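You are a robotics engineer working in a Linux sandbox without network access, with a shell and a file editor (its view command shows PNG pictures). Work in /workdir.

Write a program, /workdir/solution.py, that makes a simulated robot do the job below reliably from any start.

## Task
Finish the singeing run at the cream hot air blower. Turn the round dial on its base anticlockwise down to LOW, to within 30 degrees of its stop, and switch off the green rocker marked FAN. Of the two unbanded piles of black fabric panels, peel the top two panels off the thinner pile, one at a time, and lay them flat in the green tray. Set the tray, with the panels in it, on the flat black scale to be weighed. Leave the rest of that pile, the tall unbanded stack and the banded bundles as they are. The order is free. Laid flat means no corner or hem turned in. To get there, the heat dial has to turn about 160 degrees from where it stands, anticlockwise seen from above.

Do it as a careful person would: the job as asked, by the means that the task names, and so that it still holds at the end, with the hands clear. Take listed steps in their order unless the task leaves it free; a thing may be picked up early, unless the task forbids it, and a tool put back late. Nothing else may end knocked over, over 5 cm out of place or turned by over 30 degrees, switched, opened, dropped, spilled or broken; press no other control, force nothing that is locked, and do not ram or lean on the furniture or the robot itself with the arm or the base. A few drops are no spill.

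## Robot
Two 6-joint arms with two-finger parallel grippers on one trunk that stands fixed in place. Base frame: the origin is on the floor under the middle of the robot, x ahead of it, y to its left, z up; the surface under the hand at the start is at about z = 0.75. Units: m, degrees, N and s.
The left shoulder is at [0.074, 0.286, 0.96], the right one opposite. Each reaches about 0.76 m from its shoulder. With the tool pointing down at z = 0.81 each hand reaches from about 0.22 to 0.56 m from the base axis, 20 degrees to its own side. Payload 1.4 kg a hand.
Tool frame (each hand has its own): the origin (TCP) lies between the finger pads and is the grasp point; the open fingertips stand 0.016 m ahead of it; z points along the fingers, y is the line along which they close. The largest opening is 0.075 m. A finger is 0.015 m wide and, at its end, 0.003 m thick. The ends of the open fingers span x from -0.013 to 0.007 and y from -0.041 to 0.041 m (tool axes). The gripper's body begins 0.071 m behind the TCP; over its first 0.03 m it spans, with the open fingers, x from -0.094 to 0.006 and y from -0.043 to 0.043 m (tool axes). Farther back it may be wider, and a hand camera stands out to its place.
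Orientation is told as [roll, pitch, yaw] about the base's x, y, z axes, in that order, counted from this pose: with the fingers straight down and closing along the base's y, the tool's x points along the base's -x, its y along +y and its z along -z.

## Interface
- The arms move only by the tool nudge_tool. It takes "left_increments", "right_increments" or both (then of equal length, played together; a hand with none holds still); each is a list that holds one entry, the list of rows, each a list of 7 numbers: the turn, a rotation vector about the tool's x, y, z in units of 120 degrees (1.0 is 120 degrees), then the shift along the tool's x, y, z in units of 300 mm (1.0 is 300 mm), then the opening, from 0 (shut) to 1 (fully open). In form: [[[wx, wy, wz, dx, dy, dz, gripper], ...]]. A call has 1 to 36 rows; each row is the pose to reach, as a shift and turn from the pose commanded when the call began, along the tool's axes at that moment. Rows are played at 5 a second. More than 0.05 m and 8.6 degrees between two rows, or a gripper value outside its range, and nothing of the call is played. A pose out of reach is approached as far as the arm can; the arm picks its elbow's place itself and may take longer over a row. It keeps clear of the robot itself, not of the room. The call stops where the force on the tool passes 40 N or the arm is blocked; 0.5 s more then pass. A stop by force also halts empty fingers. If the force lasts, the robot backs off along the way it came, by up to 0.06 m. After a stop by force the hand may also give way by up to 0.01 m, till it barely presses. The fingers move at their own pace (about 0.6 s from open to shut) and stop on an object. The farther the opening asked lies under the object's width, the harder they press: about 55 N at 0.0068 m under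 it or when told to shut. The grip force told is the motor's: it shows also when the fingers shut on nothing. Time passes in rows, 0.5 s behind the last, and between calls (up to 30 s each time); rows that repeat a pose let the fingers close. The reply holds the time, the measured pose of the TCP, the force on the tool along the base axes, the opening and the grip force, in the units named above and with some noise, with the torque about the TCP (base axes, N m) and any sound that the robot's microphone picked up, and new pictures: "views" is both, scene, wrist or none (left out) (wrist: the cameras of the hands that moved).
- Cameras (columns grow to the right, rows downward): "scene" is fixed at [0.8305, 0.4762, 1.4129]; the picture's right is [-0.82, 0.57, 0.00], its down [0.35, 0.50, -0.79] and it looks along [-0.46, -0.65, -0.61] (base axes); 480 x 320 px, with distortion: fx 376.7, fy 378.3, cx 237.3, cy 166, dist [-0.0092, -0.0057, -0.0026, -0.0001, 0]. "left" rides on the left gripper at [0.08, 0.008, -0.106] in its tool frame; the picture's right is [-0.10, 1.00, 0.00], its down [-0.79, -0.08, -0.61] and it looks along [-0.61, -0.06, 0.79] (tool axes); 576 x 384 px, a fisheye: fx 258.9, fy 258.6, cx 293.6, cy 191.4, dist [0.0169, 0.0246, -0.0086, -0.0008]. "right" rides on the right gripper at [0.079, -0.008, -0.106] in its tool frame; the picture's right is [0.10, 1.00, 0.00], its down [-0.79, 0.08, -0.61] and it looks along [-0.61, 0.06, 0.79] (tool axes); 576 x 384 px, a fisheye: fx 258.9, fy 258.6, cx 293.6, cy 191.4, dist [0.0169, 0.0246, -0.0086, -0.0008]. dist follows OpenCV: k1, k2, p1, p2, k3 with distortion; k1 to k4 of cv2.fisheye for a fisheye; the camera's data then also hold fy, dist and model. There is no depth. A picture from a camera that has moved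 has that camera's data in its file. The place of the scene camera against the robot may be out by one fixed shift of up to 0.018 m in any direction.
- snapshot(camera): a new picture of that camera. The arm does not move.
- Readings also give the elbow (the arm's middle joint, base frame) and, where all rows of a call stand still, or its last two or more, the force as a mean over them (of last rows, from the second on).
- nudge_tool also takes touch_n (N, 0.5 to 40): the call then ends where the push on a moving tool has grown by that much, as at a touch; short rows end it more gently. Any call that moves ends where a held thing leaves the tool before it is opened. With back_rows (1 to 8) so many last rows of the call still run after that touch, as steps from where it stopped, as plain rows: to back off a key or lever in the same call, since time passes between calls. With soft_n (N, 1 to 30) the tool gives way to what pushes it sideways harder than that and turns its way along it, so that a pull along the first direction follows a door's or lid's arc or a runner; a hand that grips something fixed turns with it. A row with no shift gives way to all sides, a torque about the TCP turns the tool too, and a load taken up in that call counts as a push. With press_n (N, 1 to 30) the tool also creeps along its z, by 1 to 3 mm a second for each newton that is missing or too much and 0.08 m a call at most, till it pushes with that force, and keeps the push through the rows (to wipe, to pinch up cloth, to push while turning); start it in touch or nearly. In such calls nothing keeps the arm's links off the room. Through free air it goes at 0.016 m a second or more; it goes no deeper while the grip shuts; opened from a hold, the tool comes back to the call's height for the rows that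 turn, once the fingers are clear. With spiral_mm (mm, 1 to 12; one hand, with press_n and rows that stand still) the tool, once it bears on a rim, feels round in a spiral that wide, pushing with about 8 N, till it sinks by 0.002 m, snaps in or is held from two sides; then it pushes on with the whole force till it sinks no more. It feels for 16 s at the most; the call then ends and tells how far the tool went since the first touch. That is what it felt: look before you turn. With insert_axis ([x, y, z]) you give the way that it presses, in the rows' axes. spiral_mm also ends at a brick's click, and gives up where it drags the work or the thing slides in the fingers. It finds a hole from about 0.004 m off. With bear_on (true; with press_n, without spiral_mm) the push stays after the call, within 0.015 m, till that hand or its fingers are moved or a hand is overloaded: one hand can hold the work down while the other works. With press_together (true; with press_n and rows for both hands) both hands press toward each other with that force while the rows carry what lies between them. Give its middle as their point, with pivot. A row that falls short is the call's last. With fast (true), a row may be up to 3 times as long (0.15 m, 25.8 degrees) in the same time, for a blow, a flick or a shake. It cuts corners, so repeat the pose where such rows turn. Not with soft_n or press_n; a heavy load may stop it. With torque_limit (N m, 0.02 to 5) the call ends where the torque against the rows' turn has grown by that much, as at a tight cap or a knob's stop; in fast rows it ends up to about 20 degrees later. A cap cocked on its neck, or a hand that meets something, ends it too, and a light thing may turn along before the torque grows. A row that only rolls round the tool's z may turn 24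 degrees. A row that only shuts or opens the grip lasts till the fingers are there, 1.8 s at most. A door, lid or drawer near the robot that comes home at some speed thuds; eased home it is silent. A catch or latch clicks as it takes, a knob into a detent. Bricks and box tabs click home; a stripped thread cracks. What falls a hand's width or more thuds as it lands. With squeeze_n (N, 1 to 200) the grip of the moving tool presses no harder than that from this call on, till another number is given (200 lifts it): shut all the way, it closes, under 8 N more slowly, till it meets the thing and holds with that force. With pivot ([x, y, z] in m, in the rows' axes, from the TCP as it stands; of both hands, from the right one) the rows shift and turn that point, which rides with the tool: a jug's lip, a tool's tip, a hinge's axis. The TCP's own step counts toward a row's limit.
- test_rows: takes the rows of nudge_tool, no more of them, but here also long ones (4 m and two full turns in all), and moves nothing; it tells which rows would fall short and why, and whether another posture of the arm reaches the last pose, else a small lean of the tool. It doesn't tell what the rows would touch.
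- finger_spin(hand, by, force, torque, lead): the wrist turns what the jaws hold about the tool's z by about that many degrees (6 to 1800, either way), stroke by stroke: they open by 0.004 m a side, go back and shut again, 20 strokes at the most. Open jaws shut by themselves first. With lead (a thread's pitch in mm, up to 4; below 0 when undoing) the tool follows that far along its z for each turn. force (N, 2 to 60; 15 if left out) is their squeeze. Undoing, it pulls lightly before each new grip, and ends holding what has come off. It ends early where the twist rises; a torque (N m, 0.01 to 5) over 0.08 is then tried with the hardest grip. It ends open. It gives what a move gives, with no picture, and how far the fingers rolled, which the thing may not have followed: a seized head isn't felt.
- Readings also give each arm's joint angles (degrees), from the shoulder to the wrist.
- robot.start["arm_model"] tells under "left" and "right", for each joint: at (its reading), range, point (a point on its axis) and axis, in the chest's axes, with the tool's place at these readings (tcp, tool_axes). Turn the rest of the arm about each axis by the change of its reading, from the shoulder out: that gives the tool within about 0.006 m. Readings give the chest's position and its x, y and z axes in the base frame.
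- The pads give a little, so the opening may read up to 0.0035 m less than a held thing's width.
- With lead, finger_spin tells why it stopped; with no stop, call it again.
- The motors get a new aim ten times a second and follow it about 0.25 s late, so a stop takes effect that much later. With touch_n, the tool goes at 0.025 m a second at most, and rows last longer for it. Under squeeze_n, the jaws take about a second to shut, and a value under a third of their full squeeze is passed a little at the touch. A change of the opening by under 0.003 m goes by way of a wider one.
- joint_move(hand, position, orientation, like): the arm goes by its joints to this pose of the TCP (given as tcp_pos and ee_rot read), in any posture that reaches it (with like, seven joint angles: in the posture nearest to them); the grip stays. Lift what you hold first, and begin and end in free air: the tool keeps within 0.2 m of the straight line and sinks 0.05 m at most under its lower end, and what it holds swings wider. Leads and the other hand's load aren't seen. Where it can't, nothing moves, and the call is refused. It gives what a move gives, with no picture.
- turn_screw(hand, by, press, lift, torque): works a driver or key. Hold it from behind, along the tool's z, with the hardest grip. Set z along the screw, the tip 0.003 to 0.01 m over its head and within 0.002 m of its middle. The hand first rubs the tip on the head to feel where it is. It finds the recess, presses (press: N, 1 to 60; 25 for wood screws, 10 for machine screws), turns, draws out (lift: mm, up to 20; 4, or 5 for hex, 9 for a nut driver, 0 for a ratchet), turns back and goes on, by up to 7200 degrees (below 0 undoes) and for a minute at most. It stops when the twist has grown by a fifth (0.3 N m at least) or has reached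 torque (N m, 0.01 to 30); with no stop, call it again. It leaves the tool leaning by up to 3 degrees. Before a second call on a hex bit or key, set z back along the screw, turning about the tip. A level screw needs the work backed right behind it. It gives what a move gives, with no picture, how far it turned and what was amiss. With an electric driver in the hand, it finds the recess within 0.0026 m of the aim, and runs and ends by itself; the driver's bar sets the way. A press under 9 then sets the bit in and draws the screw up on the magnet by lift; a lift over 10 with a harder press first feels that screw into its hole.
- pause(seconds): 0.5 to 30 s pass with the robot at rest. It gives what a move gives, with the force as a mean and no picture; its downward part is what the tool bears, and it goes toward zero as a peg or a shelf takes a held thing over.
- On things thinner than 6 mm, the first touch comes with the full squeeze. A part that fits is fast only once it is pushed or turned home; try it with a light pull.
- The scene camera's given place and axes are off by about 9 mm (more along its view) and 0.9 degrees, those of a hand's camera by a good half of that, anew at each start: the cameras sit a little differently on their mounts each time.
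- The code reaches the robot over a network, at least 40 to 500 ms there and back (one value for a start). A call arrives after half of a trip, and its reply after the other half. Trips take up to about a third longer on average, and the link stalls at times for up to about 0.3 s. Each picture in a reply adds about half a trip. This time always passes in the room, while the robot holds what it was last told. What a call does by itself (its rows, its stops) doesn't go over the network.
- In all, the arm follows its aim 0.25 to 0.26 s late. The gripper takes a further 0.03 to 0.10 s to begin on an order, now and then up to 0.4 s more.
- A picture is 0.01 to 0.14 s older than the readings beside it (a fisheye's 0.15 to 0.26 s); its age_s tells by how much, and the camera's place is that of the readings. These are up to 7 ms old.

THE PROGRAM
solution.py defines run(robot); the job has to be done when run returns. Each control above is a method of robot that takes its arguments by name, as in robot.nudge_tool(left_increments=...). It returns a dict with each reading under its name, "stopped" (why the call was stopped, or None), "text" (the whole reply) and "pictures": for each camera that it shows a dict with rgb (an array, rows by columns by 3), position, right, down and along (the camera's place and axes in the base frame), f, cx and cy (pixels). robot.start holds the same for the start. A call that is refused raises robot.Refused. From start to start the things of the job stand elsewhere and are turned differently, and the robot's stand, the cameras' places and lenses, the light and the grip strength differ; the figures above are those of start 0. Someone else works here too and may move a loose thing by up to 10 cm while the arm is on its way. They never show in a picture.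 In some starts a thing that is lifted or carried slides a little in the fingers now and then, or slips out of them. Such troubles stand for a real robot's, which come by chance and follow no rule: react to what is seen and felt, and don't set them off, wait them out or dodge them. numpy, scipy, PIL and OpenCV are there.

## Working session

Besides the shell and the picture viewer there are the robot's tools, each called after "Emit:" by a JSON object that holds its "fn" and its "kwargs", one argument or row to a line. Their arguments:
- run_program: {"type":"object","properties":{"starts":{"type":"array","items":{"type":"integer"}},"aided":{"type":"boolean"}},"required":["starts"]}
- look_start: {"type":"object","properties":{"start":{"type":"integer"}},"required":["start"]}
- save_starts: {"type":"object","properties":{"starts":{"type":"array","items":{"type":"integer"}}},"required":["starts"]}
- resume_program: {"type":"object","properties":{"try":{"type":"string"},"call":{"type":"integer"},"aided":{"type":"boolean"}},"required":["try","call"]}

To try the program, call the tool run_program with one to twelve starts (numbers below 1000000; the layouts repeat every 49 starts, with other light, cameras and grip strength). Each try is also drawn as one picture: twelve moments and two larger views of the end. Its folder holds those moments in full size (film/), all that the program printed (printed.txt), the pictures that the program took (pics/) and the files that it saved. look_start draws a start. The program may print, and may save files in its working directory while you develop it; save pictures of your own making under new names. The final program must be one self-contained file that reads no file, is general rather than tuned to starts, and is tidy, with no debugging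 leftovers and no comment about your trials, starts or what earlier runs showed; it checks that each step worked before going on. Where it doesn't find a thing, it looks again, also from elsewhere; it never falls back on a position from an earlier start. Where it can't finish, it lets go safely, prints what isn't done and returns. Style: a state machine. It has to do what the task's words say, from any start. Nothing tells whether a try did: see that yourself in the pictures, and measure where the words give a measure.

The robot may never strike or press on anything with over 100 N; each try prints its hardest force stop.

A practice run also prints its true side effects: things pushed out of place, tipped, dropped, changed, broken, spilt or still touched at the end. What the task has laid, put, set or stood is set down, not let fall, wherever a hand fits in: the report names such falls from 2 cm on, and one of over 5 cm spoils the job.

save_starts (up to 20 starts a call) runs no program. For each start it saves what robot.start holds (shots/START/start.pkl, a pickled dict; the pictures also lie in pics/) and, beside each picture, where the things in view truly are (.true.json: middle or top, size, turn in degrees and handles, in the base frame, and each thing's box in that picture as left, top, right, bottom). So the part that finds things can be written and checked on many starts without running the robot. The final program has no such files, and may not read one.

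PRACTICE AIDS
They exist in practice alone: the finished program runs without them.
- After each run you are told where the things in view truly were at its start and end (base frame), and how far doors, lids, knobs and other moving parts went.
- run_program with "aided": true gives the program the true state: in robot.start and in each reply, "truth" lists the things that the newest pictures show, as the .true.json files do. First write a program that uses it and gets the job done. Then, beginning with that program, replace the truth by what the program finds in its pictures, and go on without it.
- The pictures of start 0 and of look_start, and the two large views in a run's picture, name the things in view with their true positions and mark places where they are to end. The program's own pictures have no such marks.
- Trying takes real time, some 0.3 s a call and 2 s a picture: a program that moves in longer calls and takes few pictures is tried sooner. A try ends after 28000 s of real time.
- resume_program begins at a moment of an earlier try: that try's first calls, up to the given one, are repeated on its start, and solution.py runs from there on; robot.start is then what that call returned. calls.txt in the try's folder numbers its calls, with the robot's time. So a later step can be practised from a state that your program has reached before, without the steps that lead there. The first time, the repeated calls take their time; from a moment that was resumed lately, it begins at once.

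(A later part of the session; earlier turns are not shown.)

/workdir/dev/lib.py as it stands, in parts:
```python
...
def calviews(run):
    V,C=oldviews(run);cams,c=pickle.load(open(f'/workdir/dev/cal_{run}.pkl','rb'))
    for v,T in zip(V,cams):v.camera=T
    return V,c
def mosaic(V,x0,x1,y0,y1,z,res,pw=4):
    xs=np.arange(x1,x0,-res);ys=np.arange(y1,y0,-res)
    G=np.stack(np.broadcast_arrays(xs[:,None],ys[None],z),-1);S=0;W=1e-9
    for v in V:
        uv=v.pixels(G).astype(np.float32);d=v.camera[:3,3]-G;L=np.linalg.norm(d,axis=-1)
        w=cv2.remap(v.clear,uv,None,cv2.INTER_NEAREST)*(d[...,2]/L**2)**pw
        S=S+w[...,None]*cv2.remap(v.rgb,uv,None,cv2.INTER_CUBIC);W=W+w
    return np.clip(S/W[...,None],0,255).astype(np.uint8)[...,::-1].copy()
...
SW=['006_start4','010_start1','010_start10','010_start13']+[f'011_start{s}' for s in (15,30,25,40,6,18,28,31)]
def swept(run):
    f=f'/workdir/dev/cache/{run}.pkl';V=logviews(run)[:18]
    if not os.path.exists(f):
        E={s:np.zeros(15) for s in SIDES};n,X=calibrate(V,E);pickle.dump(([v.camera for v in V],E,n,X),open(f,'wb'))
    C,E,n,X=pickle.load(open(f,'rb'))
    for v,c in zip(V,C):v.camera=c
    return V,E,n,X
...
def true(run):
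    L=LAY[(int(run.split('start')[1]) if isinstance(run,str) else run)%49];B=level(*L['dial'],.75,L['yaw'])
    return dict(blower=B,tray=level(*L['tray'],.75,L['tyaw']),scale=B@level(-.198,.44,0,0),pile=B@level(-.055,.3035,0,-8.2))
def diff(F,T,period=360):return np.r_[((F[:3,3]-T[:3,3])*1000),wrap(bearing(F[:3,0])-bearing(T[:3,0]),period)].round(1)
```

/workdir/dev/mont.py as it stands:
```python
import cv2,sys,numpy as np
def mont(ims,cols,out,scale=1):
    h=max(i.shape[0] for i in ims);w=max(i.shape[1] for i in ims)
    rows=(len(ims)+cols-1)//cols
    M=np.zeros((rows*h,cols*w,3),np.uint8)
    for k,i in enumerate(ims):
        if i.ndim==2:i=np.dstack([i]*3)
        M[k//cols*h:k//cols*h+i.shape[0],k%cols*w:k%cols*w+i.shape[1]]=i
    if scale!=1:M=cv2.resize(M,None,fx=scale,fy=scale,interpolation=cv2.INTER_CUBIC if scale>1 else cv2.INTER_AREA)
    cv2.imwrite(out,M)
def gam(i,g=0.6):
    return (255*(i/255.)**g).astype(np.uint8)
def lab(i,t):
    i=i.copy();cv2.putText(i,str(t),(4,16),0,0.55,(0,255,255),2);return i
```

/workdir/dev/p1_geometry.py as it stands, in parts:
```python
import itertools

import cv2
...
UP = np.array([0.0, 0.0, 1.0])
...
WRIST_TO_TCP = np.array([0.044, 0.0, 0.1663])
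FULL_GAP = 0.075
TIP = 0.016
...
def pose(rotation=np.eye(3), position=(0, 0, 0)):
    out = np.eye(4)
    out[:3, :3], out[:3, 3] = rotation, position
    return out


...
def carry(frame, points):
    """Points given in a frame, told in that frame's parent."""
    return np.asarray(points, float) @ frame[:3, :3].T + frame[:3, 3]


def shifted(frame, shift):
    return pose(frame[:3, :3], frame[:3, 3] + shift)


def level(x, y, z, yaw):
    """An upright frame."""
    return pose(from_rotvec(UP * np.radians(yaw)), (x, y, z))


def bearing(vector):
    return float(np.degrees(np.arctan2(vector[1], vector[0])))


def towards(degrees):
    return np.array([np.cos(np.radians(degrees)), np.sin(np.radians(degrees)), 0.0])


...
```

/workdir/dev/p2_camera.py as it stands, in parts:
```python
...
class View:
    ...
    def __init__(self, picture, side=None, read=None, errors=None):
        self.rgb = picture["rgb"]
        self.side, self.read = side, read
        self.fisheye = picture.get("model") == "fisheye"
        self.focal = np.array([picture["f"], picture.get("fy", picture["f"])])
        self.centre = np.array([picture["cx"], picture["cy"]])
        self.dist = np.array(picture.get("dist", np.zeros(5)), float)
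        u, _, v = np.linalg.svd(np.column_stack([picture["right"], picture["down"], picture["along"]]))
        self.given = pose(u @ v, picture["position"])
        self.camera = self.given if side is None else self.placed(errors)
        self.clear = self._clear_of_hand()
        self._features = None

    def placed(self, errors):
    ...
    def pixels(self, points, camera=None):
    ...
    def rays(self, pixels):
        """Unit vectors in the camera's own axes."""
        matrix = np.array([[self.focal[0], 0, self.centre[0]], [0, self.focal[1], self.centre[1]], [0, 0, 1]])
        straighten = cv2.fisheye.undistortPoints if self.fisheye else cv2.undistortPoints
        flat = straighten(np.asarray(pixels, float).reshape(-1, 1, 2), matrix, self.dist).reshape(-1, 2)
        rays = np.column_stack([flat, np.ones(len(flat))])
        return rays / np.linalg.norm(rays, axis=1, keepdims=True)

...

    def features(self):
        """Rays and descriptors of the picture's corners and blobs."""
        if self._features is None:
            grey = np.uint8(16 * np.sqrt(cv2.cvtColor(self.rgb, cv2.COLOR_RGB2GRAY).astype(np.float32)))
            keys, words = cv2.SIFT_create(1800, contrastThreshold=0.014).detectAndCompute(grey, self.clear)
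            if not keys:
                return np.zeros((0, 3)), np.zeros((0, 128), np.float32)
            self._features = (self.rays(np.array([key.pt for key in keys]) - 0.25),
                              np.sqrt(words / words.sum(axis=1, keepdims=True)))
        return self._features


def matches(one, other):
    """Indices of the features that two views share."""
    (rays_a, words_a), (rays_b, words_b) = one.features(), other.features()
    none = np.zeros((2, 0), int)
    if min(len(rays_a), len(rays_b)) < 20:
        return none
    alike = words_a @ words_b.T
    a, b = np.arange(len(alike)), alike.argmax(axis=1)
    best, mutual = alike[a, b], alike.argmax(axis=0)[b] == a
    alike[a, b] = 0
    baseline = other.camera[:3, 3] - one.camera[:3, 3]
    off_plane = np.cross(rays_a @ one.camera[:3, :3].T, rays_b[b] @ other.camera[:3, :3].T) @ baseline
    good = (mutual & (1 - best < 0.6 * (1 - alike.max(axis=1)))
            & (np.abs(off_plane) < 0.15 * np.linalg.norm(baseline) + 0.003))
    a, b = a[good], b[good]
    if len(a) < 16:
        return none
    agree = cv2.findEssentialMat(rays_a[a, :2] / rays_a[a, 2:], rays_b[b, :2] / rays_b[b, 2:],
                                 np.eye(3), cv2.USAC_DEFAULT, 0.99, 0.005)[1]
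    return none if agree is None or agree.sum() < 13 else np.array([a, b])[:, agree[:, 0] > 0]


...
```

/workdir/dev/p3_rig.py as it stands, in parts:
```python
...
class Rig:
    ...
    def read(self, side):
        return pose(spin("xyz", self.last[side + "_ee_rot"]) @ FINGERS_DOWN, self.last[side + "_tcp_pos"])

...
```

View /workdir/view/a.png

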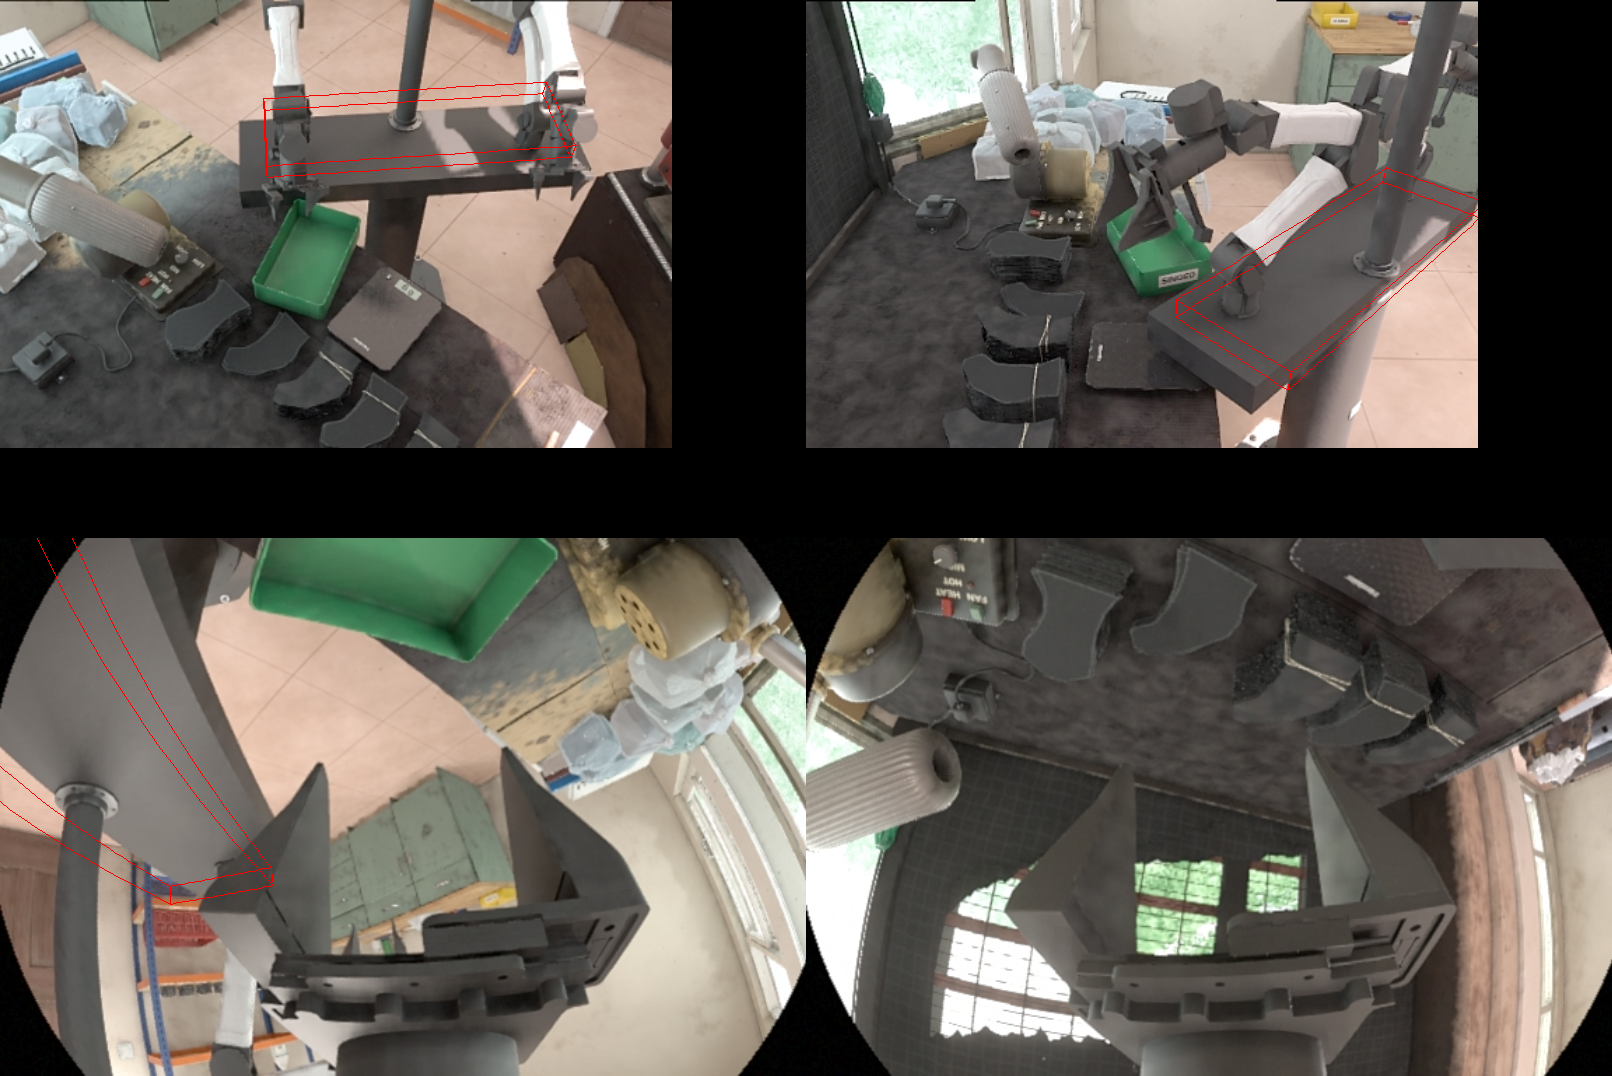

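```bash
cd /workdir/dev; cat > t8.py <<'E'
from lib import *
C=np.array(list(itertools.product((-.08,.16),(-.42,.42),(.843,.893))))
ims=[]
for run in ('005_start0','005_start22'):
  V,E=calviews(run)
  V=sorted([v for v in V if (lambda p:0<p[0]<576 and 0<p[1]<384 and v.clear[int(p[1]),int(p[0])])(v.pixels([.16,0,.87]))],key=lambda v:-v.camera[0,3])[:2]
  for v in V:
    print(v.camera[:3,3])
    im=gam(v.rgb[...,::-1],.6).copy();im=cv2.resize(im,None,fx=1.2,fy=1.2)
    for p,q in itertools.combinations(C,2):
        if (p!=q).sum()==1:
            for u in v.pixels(np.linspace(p,q,25))*1.2:cv2.circle(im,(int(u[0]),int(u[1])),1,(0,0,255),-1)
    ims.append(im)
mont(ims,2,'/workdir/view/a.png')
E
python3 t8.py
```

```text
[0.489 0.231 1.098]
[0.408 0.314 1.098]
[0.471 0.243 1.112]
[ 0.393 -0.287  1.05 ]
```

View /workdir/view/a.png

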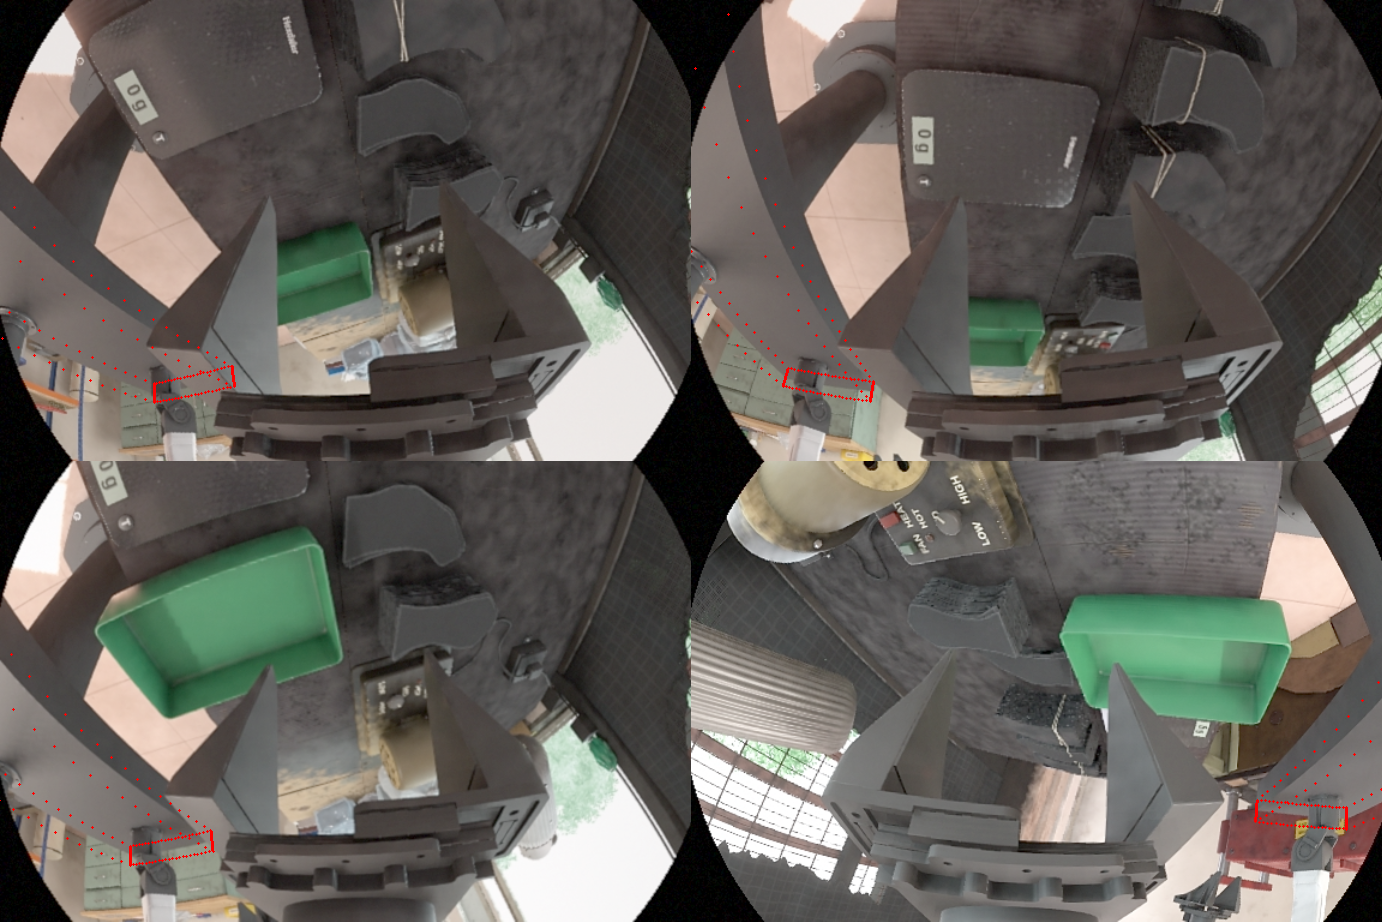

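```bash
cd /workdir/dev; cat > t9.py <<'E'
from lib import *
def grid(V,B,x0,x1,y0,y1,z,res,st):
    o=B[:3,3];im=gam(mosaic(V,o[0]+x0,o[0]+x1,o[1]+y0,o[1]+y1,z,res),.55)
    for x in np.arange(np.ceil(x0/st)*st,x1,st):
        r=int(round((x1-x)/res));cv2.putText(im,f'{x*1000:.0f}',(0,r+4),0,.4,(0,255,255))
        for y in np.arange(np.ceil(y0/st)*st,y1,st):cv2.circle(im,(int(round((y1-y)/res)),r),1,(0,255,255),-1)
    for y in np.arange(np.ceil(y0/st)*st,y1,st):cv2.putText(im,f'{y*1000:.0f}',(int((y1-y)/res)-10,12),0,.4,(0,255,255))
    return im
run='005_start0';V,E=calviews(run);T=true(run)
mont([grid(V,T['blower'],-.07,.13,-.06,.06,.785,.00025,.01),grid(V,T['scale'],-.13,.13,-.1,.1,.768,.0004,.02),grid(V,T['blower']@level(0,.158,0,0),-.03,.19,-.07,.07,.814,.0003,.01)],3,'/workdir/view/a.png')
E
python3 t9.py
```

```text
(no output)
```

View /workdir/view/a.png

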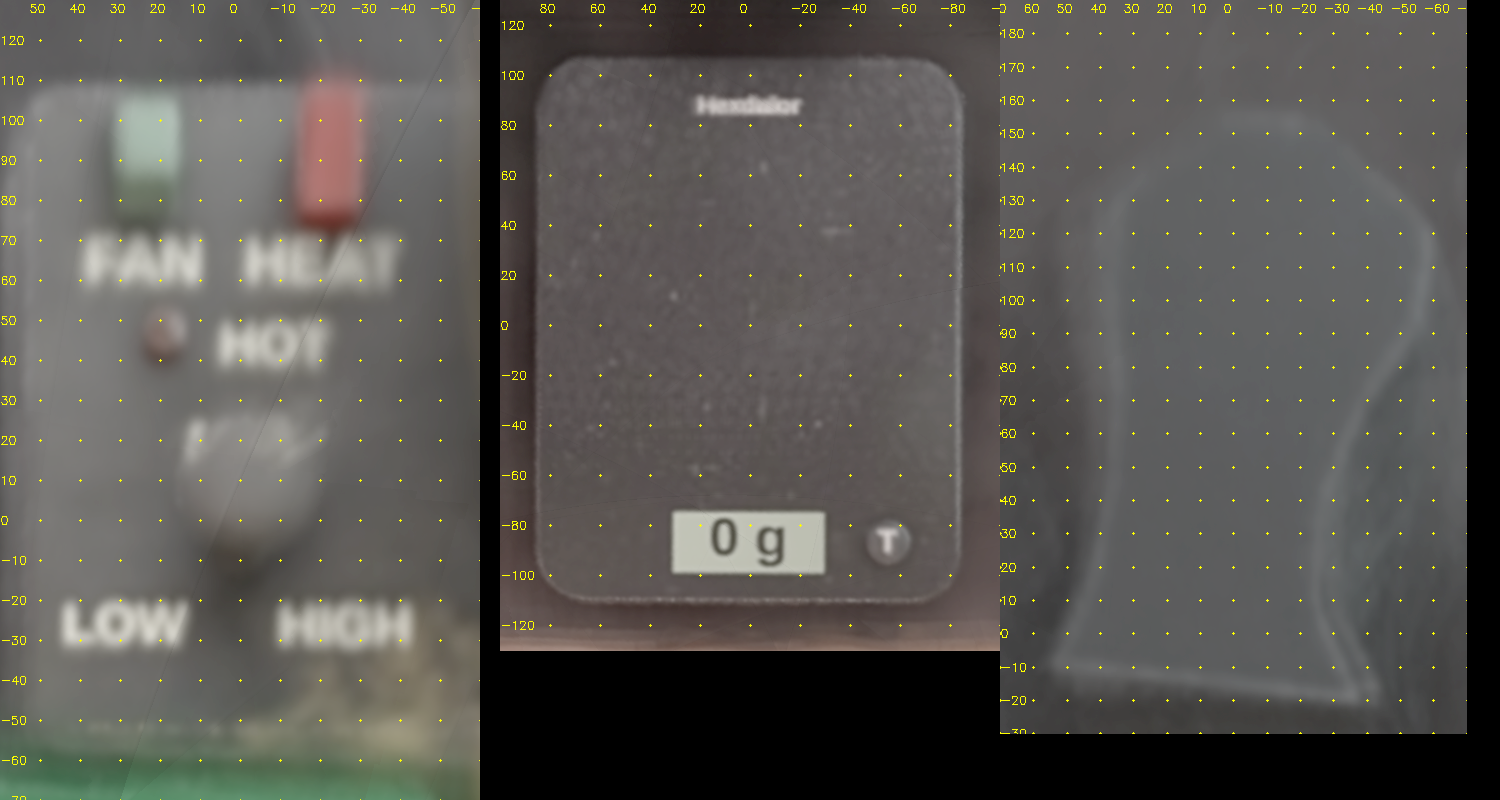

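```bash
cd /workdir/dev; git init -q . 2>/dev/null; mv p3_rig.py p5_rig.py; cat > p3_finding.py <<'E'


# ----------------------------------------------------------------------------
# Finding things: the pictures are laid onto level planes and matched with drawings
# ----------------------------------------------------------------------------

PALE, RED = 2, 3


def rounded_box(half_x, half_y, radius):
    return [(x * (half_x - radius), y * (half_y - radius)) + radius * towards(90 * corner + turn)[:2]
            for corner, (x, y) in enumerate(((1, 1), (-1, 1), (-1, -1), (1, -1))) for turn in (0, 30, 60, 90)]


class Drawing:
    """A thing's top face, in millimetres: its outline and its pale or coloured marks.

    A mark is (channel, weight, x, y, half length, half width).
    """

    def __init__(self, outline, marks=(), edge_weight=1.0):
        self.outline = np.column_stack([outline, np.zeros(len(outline))]) / 1000
        points, normals = [], []
        for a, b in zip(self.outline, np.roll(self.outline, -1, axis=0)):
            count = int(np.linalg.norm(b - a) / 0.001) + 1
            points += list(np.linspace(a, b, count, endpoint=False))
            normals += [bearing(b - a) + 90] * count
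        self.rim, self.normals, self.edge_weight = np.array(points), np.radians(normals), edge_weight
        self.marks = [(channel, weight, np.mgrid[x - dx:x + dx + 1, y - dy:y + dy + 1, 0:1].reshape(3, -1).T / 1000)
                      for channel, weight, x, y, dx, dy in marks]
        self.radius = np.linalg.norm(self.outline, axis=1).max() + 0.015

    @functools.lru_cache(maxsize=400)
    def template(self, yaw, step):
        half = int(self.radius / step) + 2
        out = np.zeros((2 * half + 1, 2 * half + 1, 4), np.float32)
        twice = 2 * (self.normals + np.radians(yaw))
        edges = [(0, self.edge_weight * np.cos(twice), self.rim), (1, self.edge_weight * np.sin(twice), self.rim)]
        for channel, weight, points in edges + self.marks:
            cell, part = np.divmod(carry(level(0, 0, 0, yaw), points)[:, :2] / step + half, 1)
            for corner in itertools.product((0, 1), repeat=2):
                columns, rows = (cell + corner).astype(int).T
                share = np.prod(1 - np.abs(part - corner), axis=1)
                np.add.at(out, (rows, columns, channel), share * weight / len(points))
        return out


PLATE = Drawing([(-54, 52), (108, 52), (108, -52), (-54, -52)], edge_weight=0.2, marks=(
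    (PALE, 0.2, -26, 27, 5, 15), (PALE, 0.2, -26, -27, 5, 17), (PALE, 0.2, 64, 24, 5, 14),
    (PALE, 0.2, 64, -21, 5, 19), (PALE, 0.1, 44, -9, 5, 14), (PALE, -0.1, -40, 0, 4, 44),
    (PALE, -0.1, 16, 36, 30, 10), (PALE, -0.1, 16, -36, 30, 10), (PALE, -0.1, 92, 0, 12, 8),
    (RED, 0.3, 94, -22, 12, 7), (RED, -0.3, 94, 24, 12, 7)))
SCALE = Drawing(rounded_box(110, 85, 20), edge_weight=0.8, marks=(
    (PALE, 0.3, -87, 0, 12, 30), (PALE, 0.2, 88, 0, 3, 20), (PALE, -0.2, -66, 0, 5, 30), (PALE, -0.1, 75, 0, 5, 30)))
TRAY = Drawing(rounded_box(130, 85, 16), edge_weight=0.6, marks=tuple(
    (RED, weight, sign * x, sign * y, dx, dy) for sign in (-1, 1) for weight, x, y, dx, dy in
    ((-0.15, 122, 0, 7, 70), (-0.15, 0, 77, 115, 7), (0.08, 138, 0, 7, 70), (0.08, 0, 93, 115, 7))))
QUARTER_CUT = Drawing([(-83, 42), (-83, -45), (-58, -38), (-33, -30), (-25, -30), (-10, -35), (6, -35.5), (25, -40),
                       (35, -47), (51, -63), (56, -66), (63, -65), (85, -54), (86, -40), (69, -5), (58, 13),
                       (41, 24), (14, 43), (2, 48), (-19, 48), (-58, 41)])
COLLAR_CUT = Drawing([(-77, 53), (-88, -37), (-58, -24), (-28, -27), (-3, -36), (27, -55), (52, -58), (82, -28),
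                      (87, -15), (84, 5), (62, 35), (42, 38), (2, 34), (-38, 39)])

Found = collections.namedtuple("Found", "score frame")


def ground(frame, half_x, half_y, step):
    """A grid of points on a frame's own level plane; columns run along its x."""
    x, y = np.meshgrid(np.arange(-half_x, half_x + 1), np.arange(-half_y, half_y + 1))
    return carry(frame, np.dstack([x, y, 0 * x]) * step)


def laid_flat(view, grid):
    """A view's log brightness and redness at the grid's points, and how well it sees each."""
    pixels = view.pixels(grid).astype(np.float32)
    to_camera = view.camera[:3, 3] - grid
    at_beam = grid + to_camera * (BEAM_MIDDLE[2] - grid[..., 2:]) / to_camera[..., 2:]
    hidden = np.all(np.abs(at_beam - BEAM_MIDDLE) < BEAM_HALF + 0.015, axis=-1)
    sight = (0.3 * to_camera[..., 2] / np.sum(to_camera ** 2, axis=-1)) ** 2
    sight *= cv2.remap(view.clear, pixels, None, cv2.INTER_NEAREST) & ~hidden
    shade, redness = cv2.split(cv2.remap(view.tones, pixels, None, cv2.INTER_LINEAR, borderMode=cv2.BORDER_REPLICATE))
    return shade, redness, sight.astype(np.float32)


def evidence(views, grid, step):
    """What the views agree on in a plane: edges (two channels, by direction), paleness, redness."""
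    total, weight = np.zeros(grid.shape[:2] + (4,), np.float32), np.full(grid.shape[:2], 0.05, np.float32)
    for view in views:
        shade, redness, sight = laid_flat(view, grid)
        smooth = max(0.8, 0.0012 / step)
        dy, dx = np.gradient(cv2.GaussianBlur(shade, (0, 0), smooth) * smooth)
        strength = dx * dx + dy * dy + 0.02 ** 2
        pale = np.tanh((shade - cv2.blur(shade, (int(0.025 / step) * 2 + 1,) * 2)) / 0.4)
        total += sight[..., None] * np.dstack([(dx * dx - dy * dy) / strength, 2 * dx * dy / strength,
                                               pale, np.tanh(redness / 0.4)])
        weight += sight
    return total / weight[..., None]


def best_views(views, point, count):
    grid = ground(pose(position=point), 3, 3, 0.025)
    sights = [laid_flat(view, grid)[2].mean() for view in views]
    return [views[k] for k in np.argsort(sights)[::-1][:count] if sights[k] >= 0.1 * max(sights)]


def scan(views, drawings, z, centre=(0.42, 0), half=(0.52, 0.9), count=3, step=0.003):
    """For each drawing, the places in a level area where it fits best, turned any way."""
    grid = ground(level(*centre[:2], z, 0), int(half[0] / step), int(half[1] / step), step)
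    seen = evidence(views, grid, step)
    results = []
    for drawing in drawings:
        yaws = range(0, 360, 5)
        border = len(drawing.template(0, step)) // 2
        padded = np.pad(seen, ((border, border), (border, border), (0, 0)))
        scores = np.array([cv2.matchTemplate(padded, drawing.template(yaw, step), cv2.TM_CCORR) for yaw in yaws])
        top, places = scores.max(axis=0), []
        for _ in range(count):
            row, column = np.unravel_index(top.argmax(), top.shape)
            places.append(Found(top[row, column], level(*grid[row, column], yaws[scores[:, row, column].argmax()])))
            top[np.linalg.norm(grid - grid[row, column], axis=2) < 0.04] = -1
        results.append(places)
    return results


def refine(views, drawing, frame, lifts=(0,), turns=np.arange(-5, 5.1, 0.5), shift=0.015, step=0.001):
    """The best fit of a drawing near a frame."""
    views = best_views(views, frame[:3, 3], 6)
    cells = int(shift / step)
    half = len(drawing.template(0, step)) // 2 + cells
    fits = []
    for lift in lifts:
        seen = evidence(views, ground(shifted(frame, UP * lift), half, half, step), step)
        for turn in turns:
            _, score, _, cell = cv2.minMaxLoc(cv2.matchTemplate(seen, drawing.template(turn, step), cv2.TM_CCORR))
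            fits.append(Found(score, frame @ level(*(np.array(cell) - cells) * step, lift, turn)))
    return max(fits, key=lambda fit: fit.score)
E
python3 - <<'E'
import re
p='/workdir/dev/p1_geometry.py';s=open(p).read()
s=s.replace("import itertools\n","import collections\nimport functools\nimport itertools\n")
s=s.replace("FULL_GAP = 0.075","BEAM_MIDDLE, BEAM_HALF = np.array([0.04, 0.0, 0.868]), np.array([0.12, 0.42, 0.025])\nFULL_GAP = 0.075")
open(p,'w').write(s)
p='/workdir/dev/p2_camera.py';s=open(p).read()
s=s.replace('''    def features(self):
        """Rays and descriptors of the picture's corners and blobs."""
        if self._features is None:
            grey = np.uint8(16 * np.sqrt(cv2.cvtColor(self.rgb, cv2.COLOR_RGB2GRAY).astype(np.float32)))
            keys, words = cv2.SIFT_create(1800, contrastThreshold=0.014).detectAndCompute(grey, self.clear)
            if not keys:
                return np.zeros((0, 3)), np.zeros((0, 128), np.float32)
            self._features = (self.rays(np.array([key.pt for key in keys]) - 0.25),
                              np.sqrt(words / words.sum(axis=1, keepdims=True)))
        return self._features
''','''    @functools.cached_property
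    def tones(self):
        """Log brightness, and log of red over green with the grey hand as the neutral."""
        rgb = cv2.GaussianBlur(self.rgb.astype(np.float32), (0, 0), 0.6) + 8
        redness = np.log(rgb[..., 0] / rgb[..., 1])
        middle = np.s_[:, rgb.shape[1] // 4:-rgb.shape[1] // 4]
        return np.dstack([np.log(rgb.mean(axis=2)), redness - np.median(redness[middle][self.clear[middle] == 0])])

    @functools.cached_property
    def features(self):
        """Rays and descriptors of the picture's corners and blobs."""
        grey = np.uint8(16 * np.sqrt(cv2.cvtColor(self.rgb, cv2.COLOR_RGB2GRAY).astype(np.float32)))
        keys, words = cv2.SIFT_create(1800, contrastThreshold=0.014).detectAndCompute(grey, self.clear)
        if not keys:
            return np.zeros((0, 3)), np.zeros((0, 128), np.float32)
        return self.rays(np.array([key.pt for key in keys]) - 0.25), np.sqrt(words / words.sum(axis=1, keepdims=True))
''').replace("        self._features = None\n","").replace("features()","features")
open(p,'w').write(s)
E
cat > t10.py <<'E'
from lib import *
for run in SW[:4]+SW[5:]:
    V,E,n,X=swept(run);T=true(run);T['pile']=T['pile']@level(.083,0,0,0);t=time.time();print(run)
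    for name,D,z in (('blower',PLATE,.785),('scale',SCALE,.768),('tray',TRAY,.82),('pile',QUARTER_CUT,.767)):
        c=scan(V,[D],z)[0];f=[refine(V,D,p.frame,np.arange(-.006,.0061,.002)) for p in c[:2]]
        print('  ',name,np.array([p.score for p in c]),np.array([p.score for p in f]),diff(f[0].frame,T[name],180 if name=='tray' else 360),round(time.time()-t))
E
python3 t10.py
```

```text
006_start4
   blower [1.053 0.53  0.514] [1.128 0.549] [ 1.  1. 35.  0.] 7
   scale [1.105 0.485 0.456] [1.192 0.48 ] [-3. -1. 18.  0.] 14
   tray [0.841 0.558 0.5  ] [0.88  0.656] [-2.2  2.7 72.   0.5] 23
   pile [0.527 0.332 0.304] [0.569 0.275] [-2.1  9.4 17.   4.2] 28
010_start1
   blower [1.077 0.519 0.504] [1.113 0.54 ] [ 3.  3. 37.  0.] 7
   scale [1.058 0.43  0.411] [1.126 0.41 ] [-1.  1. 16.  0.] 14
   tray [0.877 0.54  0.524] [0.916 0.589] [-0.8  1.6 70.   1. ] 23
   pile [0.522 0.308 0.298] [0.526 0.309] [-2.1 12.2 17.   4.7] 28
010_start10
   blower [1.103 0.581 0.481] [1.091 0.585] [ 2.  3. 35.  0.] 6
   scale [1.097 0.463 0.421] [1.136 0.455] [-3.  1. 20.  0.] 14
   tray [0.876 0.605 0.569] [0.941 0.657] [-3.8  4.  72.   0.5] 23
   pile [0.548 0.32  0.3  ] [0.561 0.239] [ 0.8 12.3 17.   5.7] 28
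010_start13
   blower [1.002 0.569 0.548] [0.994 0.604] [ 6.  1. 35.  0.] 7
   scale [1.124 0.472 0.443] [1.176 0.533] [-3.   0.  20.   0.5] 14
   tray [0.869 0.571 0.559] [0.913 0.622] [-0.3  2.  72.   0.5] 23
   pile [0.51  0.344 0.308] [0.548 0.289] [-2.2 12.3 19.   4.7] 28
011_start30
   blower [1.051 0.541 0.53 ] [1.131 0.585] [ 2.5  6.7 31.   0. ] 6
   scale [0.427 0.419 0.389] [0.429 0.443] [ 229.7 -243.5   12.   111. ] 14
   tray [0.898 0.505 0.482] [0.929 0.539] [-0.7  1.8 68.   0. ] 22
   pile [0.598 0.358 0.3  ] [0.638 0.242] [-8.3  7.8 13.   3.7] 27
011_start25
   blower [1.089 0.529 0.491] [1.174 0.534] [ 5.  1. 31.  0.] 6
   scale [1.044 0.47  0.461] [1.101 0.356] [-3. -1. 18.  0.] 13
   tray [0.889 0.608 0.522] [0.886 0.645] [ 1.9  1.7 70.   0. ] 22
   pile [0.523 0.33  0.306] [0.557 0.253] [-0.1 12.  15.   6.2] 27
011_start40
   blower [1.056 0.526 0.514] [1.073 0.54 ] [ 0.   0.  35.  -0.5] 7
   scale [1.135 0.456 0.454] [1.161 0.522] [-4. -1. 18.  0.] 13
   tray [0.879 0.614 0.511] [0.912 0.649] [-3.4  0.8 70.   0. ] 22
   pile [0.511 0.314 0.305] [0.526 0.243] [-3.2  9.3 17.   5.7] 27
011_start6
   blower [0.942 0.54  0.506] [0.965 0.542] [ 4.  2. 33.  0.] 6
   scale [1.096 0.504 0.491] [1.12 0.46] [-2.  1. 18.  0.] 14
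   tray [0.911 0.637 0.613] [0.958 0.737] [-1.   4.  72.   0.5] 22
   pile [0.551 0.324 0.317] [0.612 0.323] [-2.2 12.2 17.   4.2] 27
011_start18
   blower [1.057 0.525 0.497] [1.159 0.55 ] [ 5.  2. 31.  0.] 6
   scale [1.084 0.503 0.461] [1.159 0.44 ] [-3.  1. 18.  1.] 13
   tray [0.923 0.582 0.571] [0.979 0.617] [-0.7  1.9 70.  -0.5] 21
   pile [0.545 0.31  0.31 ] [0.568 0.282] [-2.  13.2 15.   3.2] 26
011_start28
   blower [1.114 0.509 0.505] [1.169 0.508] [ 5.  0. 33.  0.] 6
   scale [1.109 0.468 0.425] [1.161 0.427] [-2. -1. 20.  0.] 13
   tray [0.859 0.575 0.516] [0.945 0.644] [-3. -2. 72.  0.] 21
   pile [0.523 0.324 0.314] [0.537 0.312] [-1.2 11.2 19.   5.2] 26
011_start31
   blower [1.029 0.627 0.609] [1.106 0.638] [ 4. -2. 33.  0.] 6
   scale [1.078 0.519 0.499] [1.126 0.508] [-2.  -4.  16.   0.5] 13
   tray [0.869 0.636 0.545] [0.891 0.692] [-2.2 -1.1 72.   0. ] 21
   pile [0.556 0.301 0.295] [0.595 0.269] [-1.3  7.3 15.   4.7] 26
```

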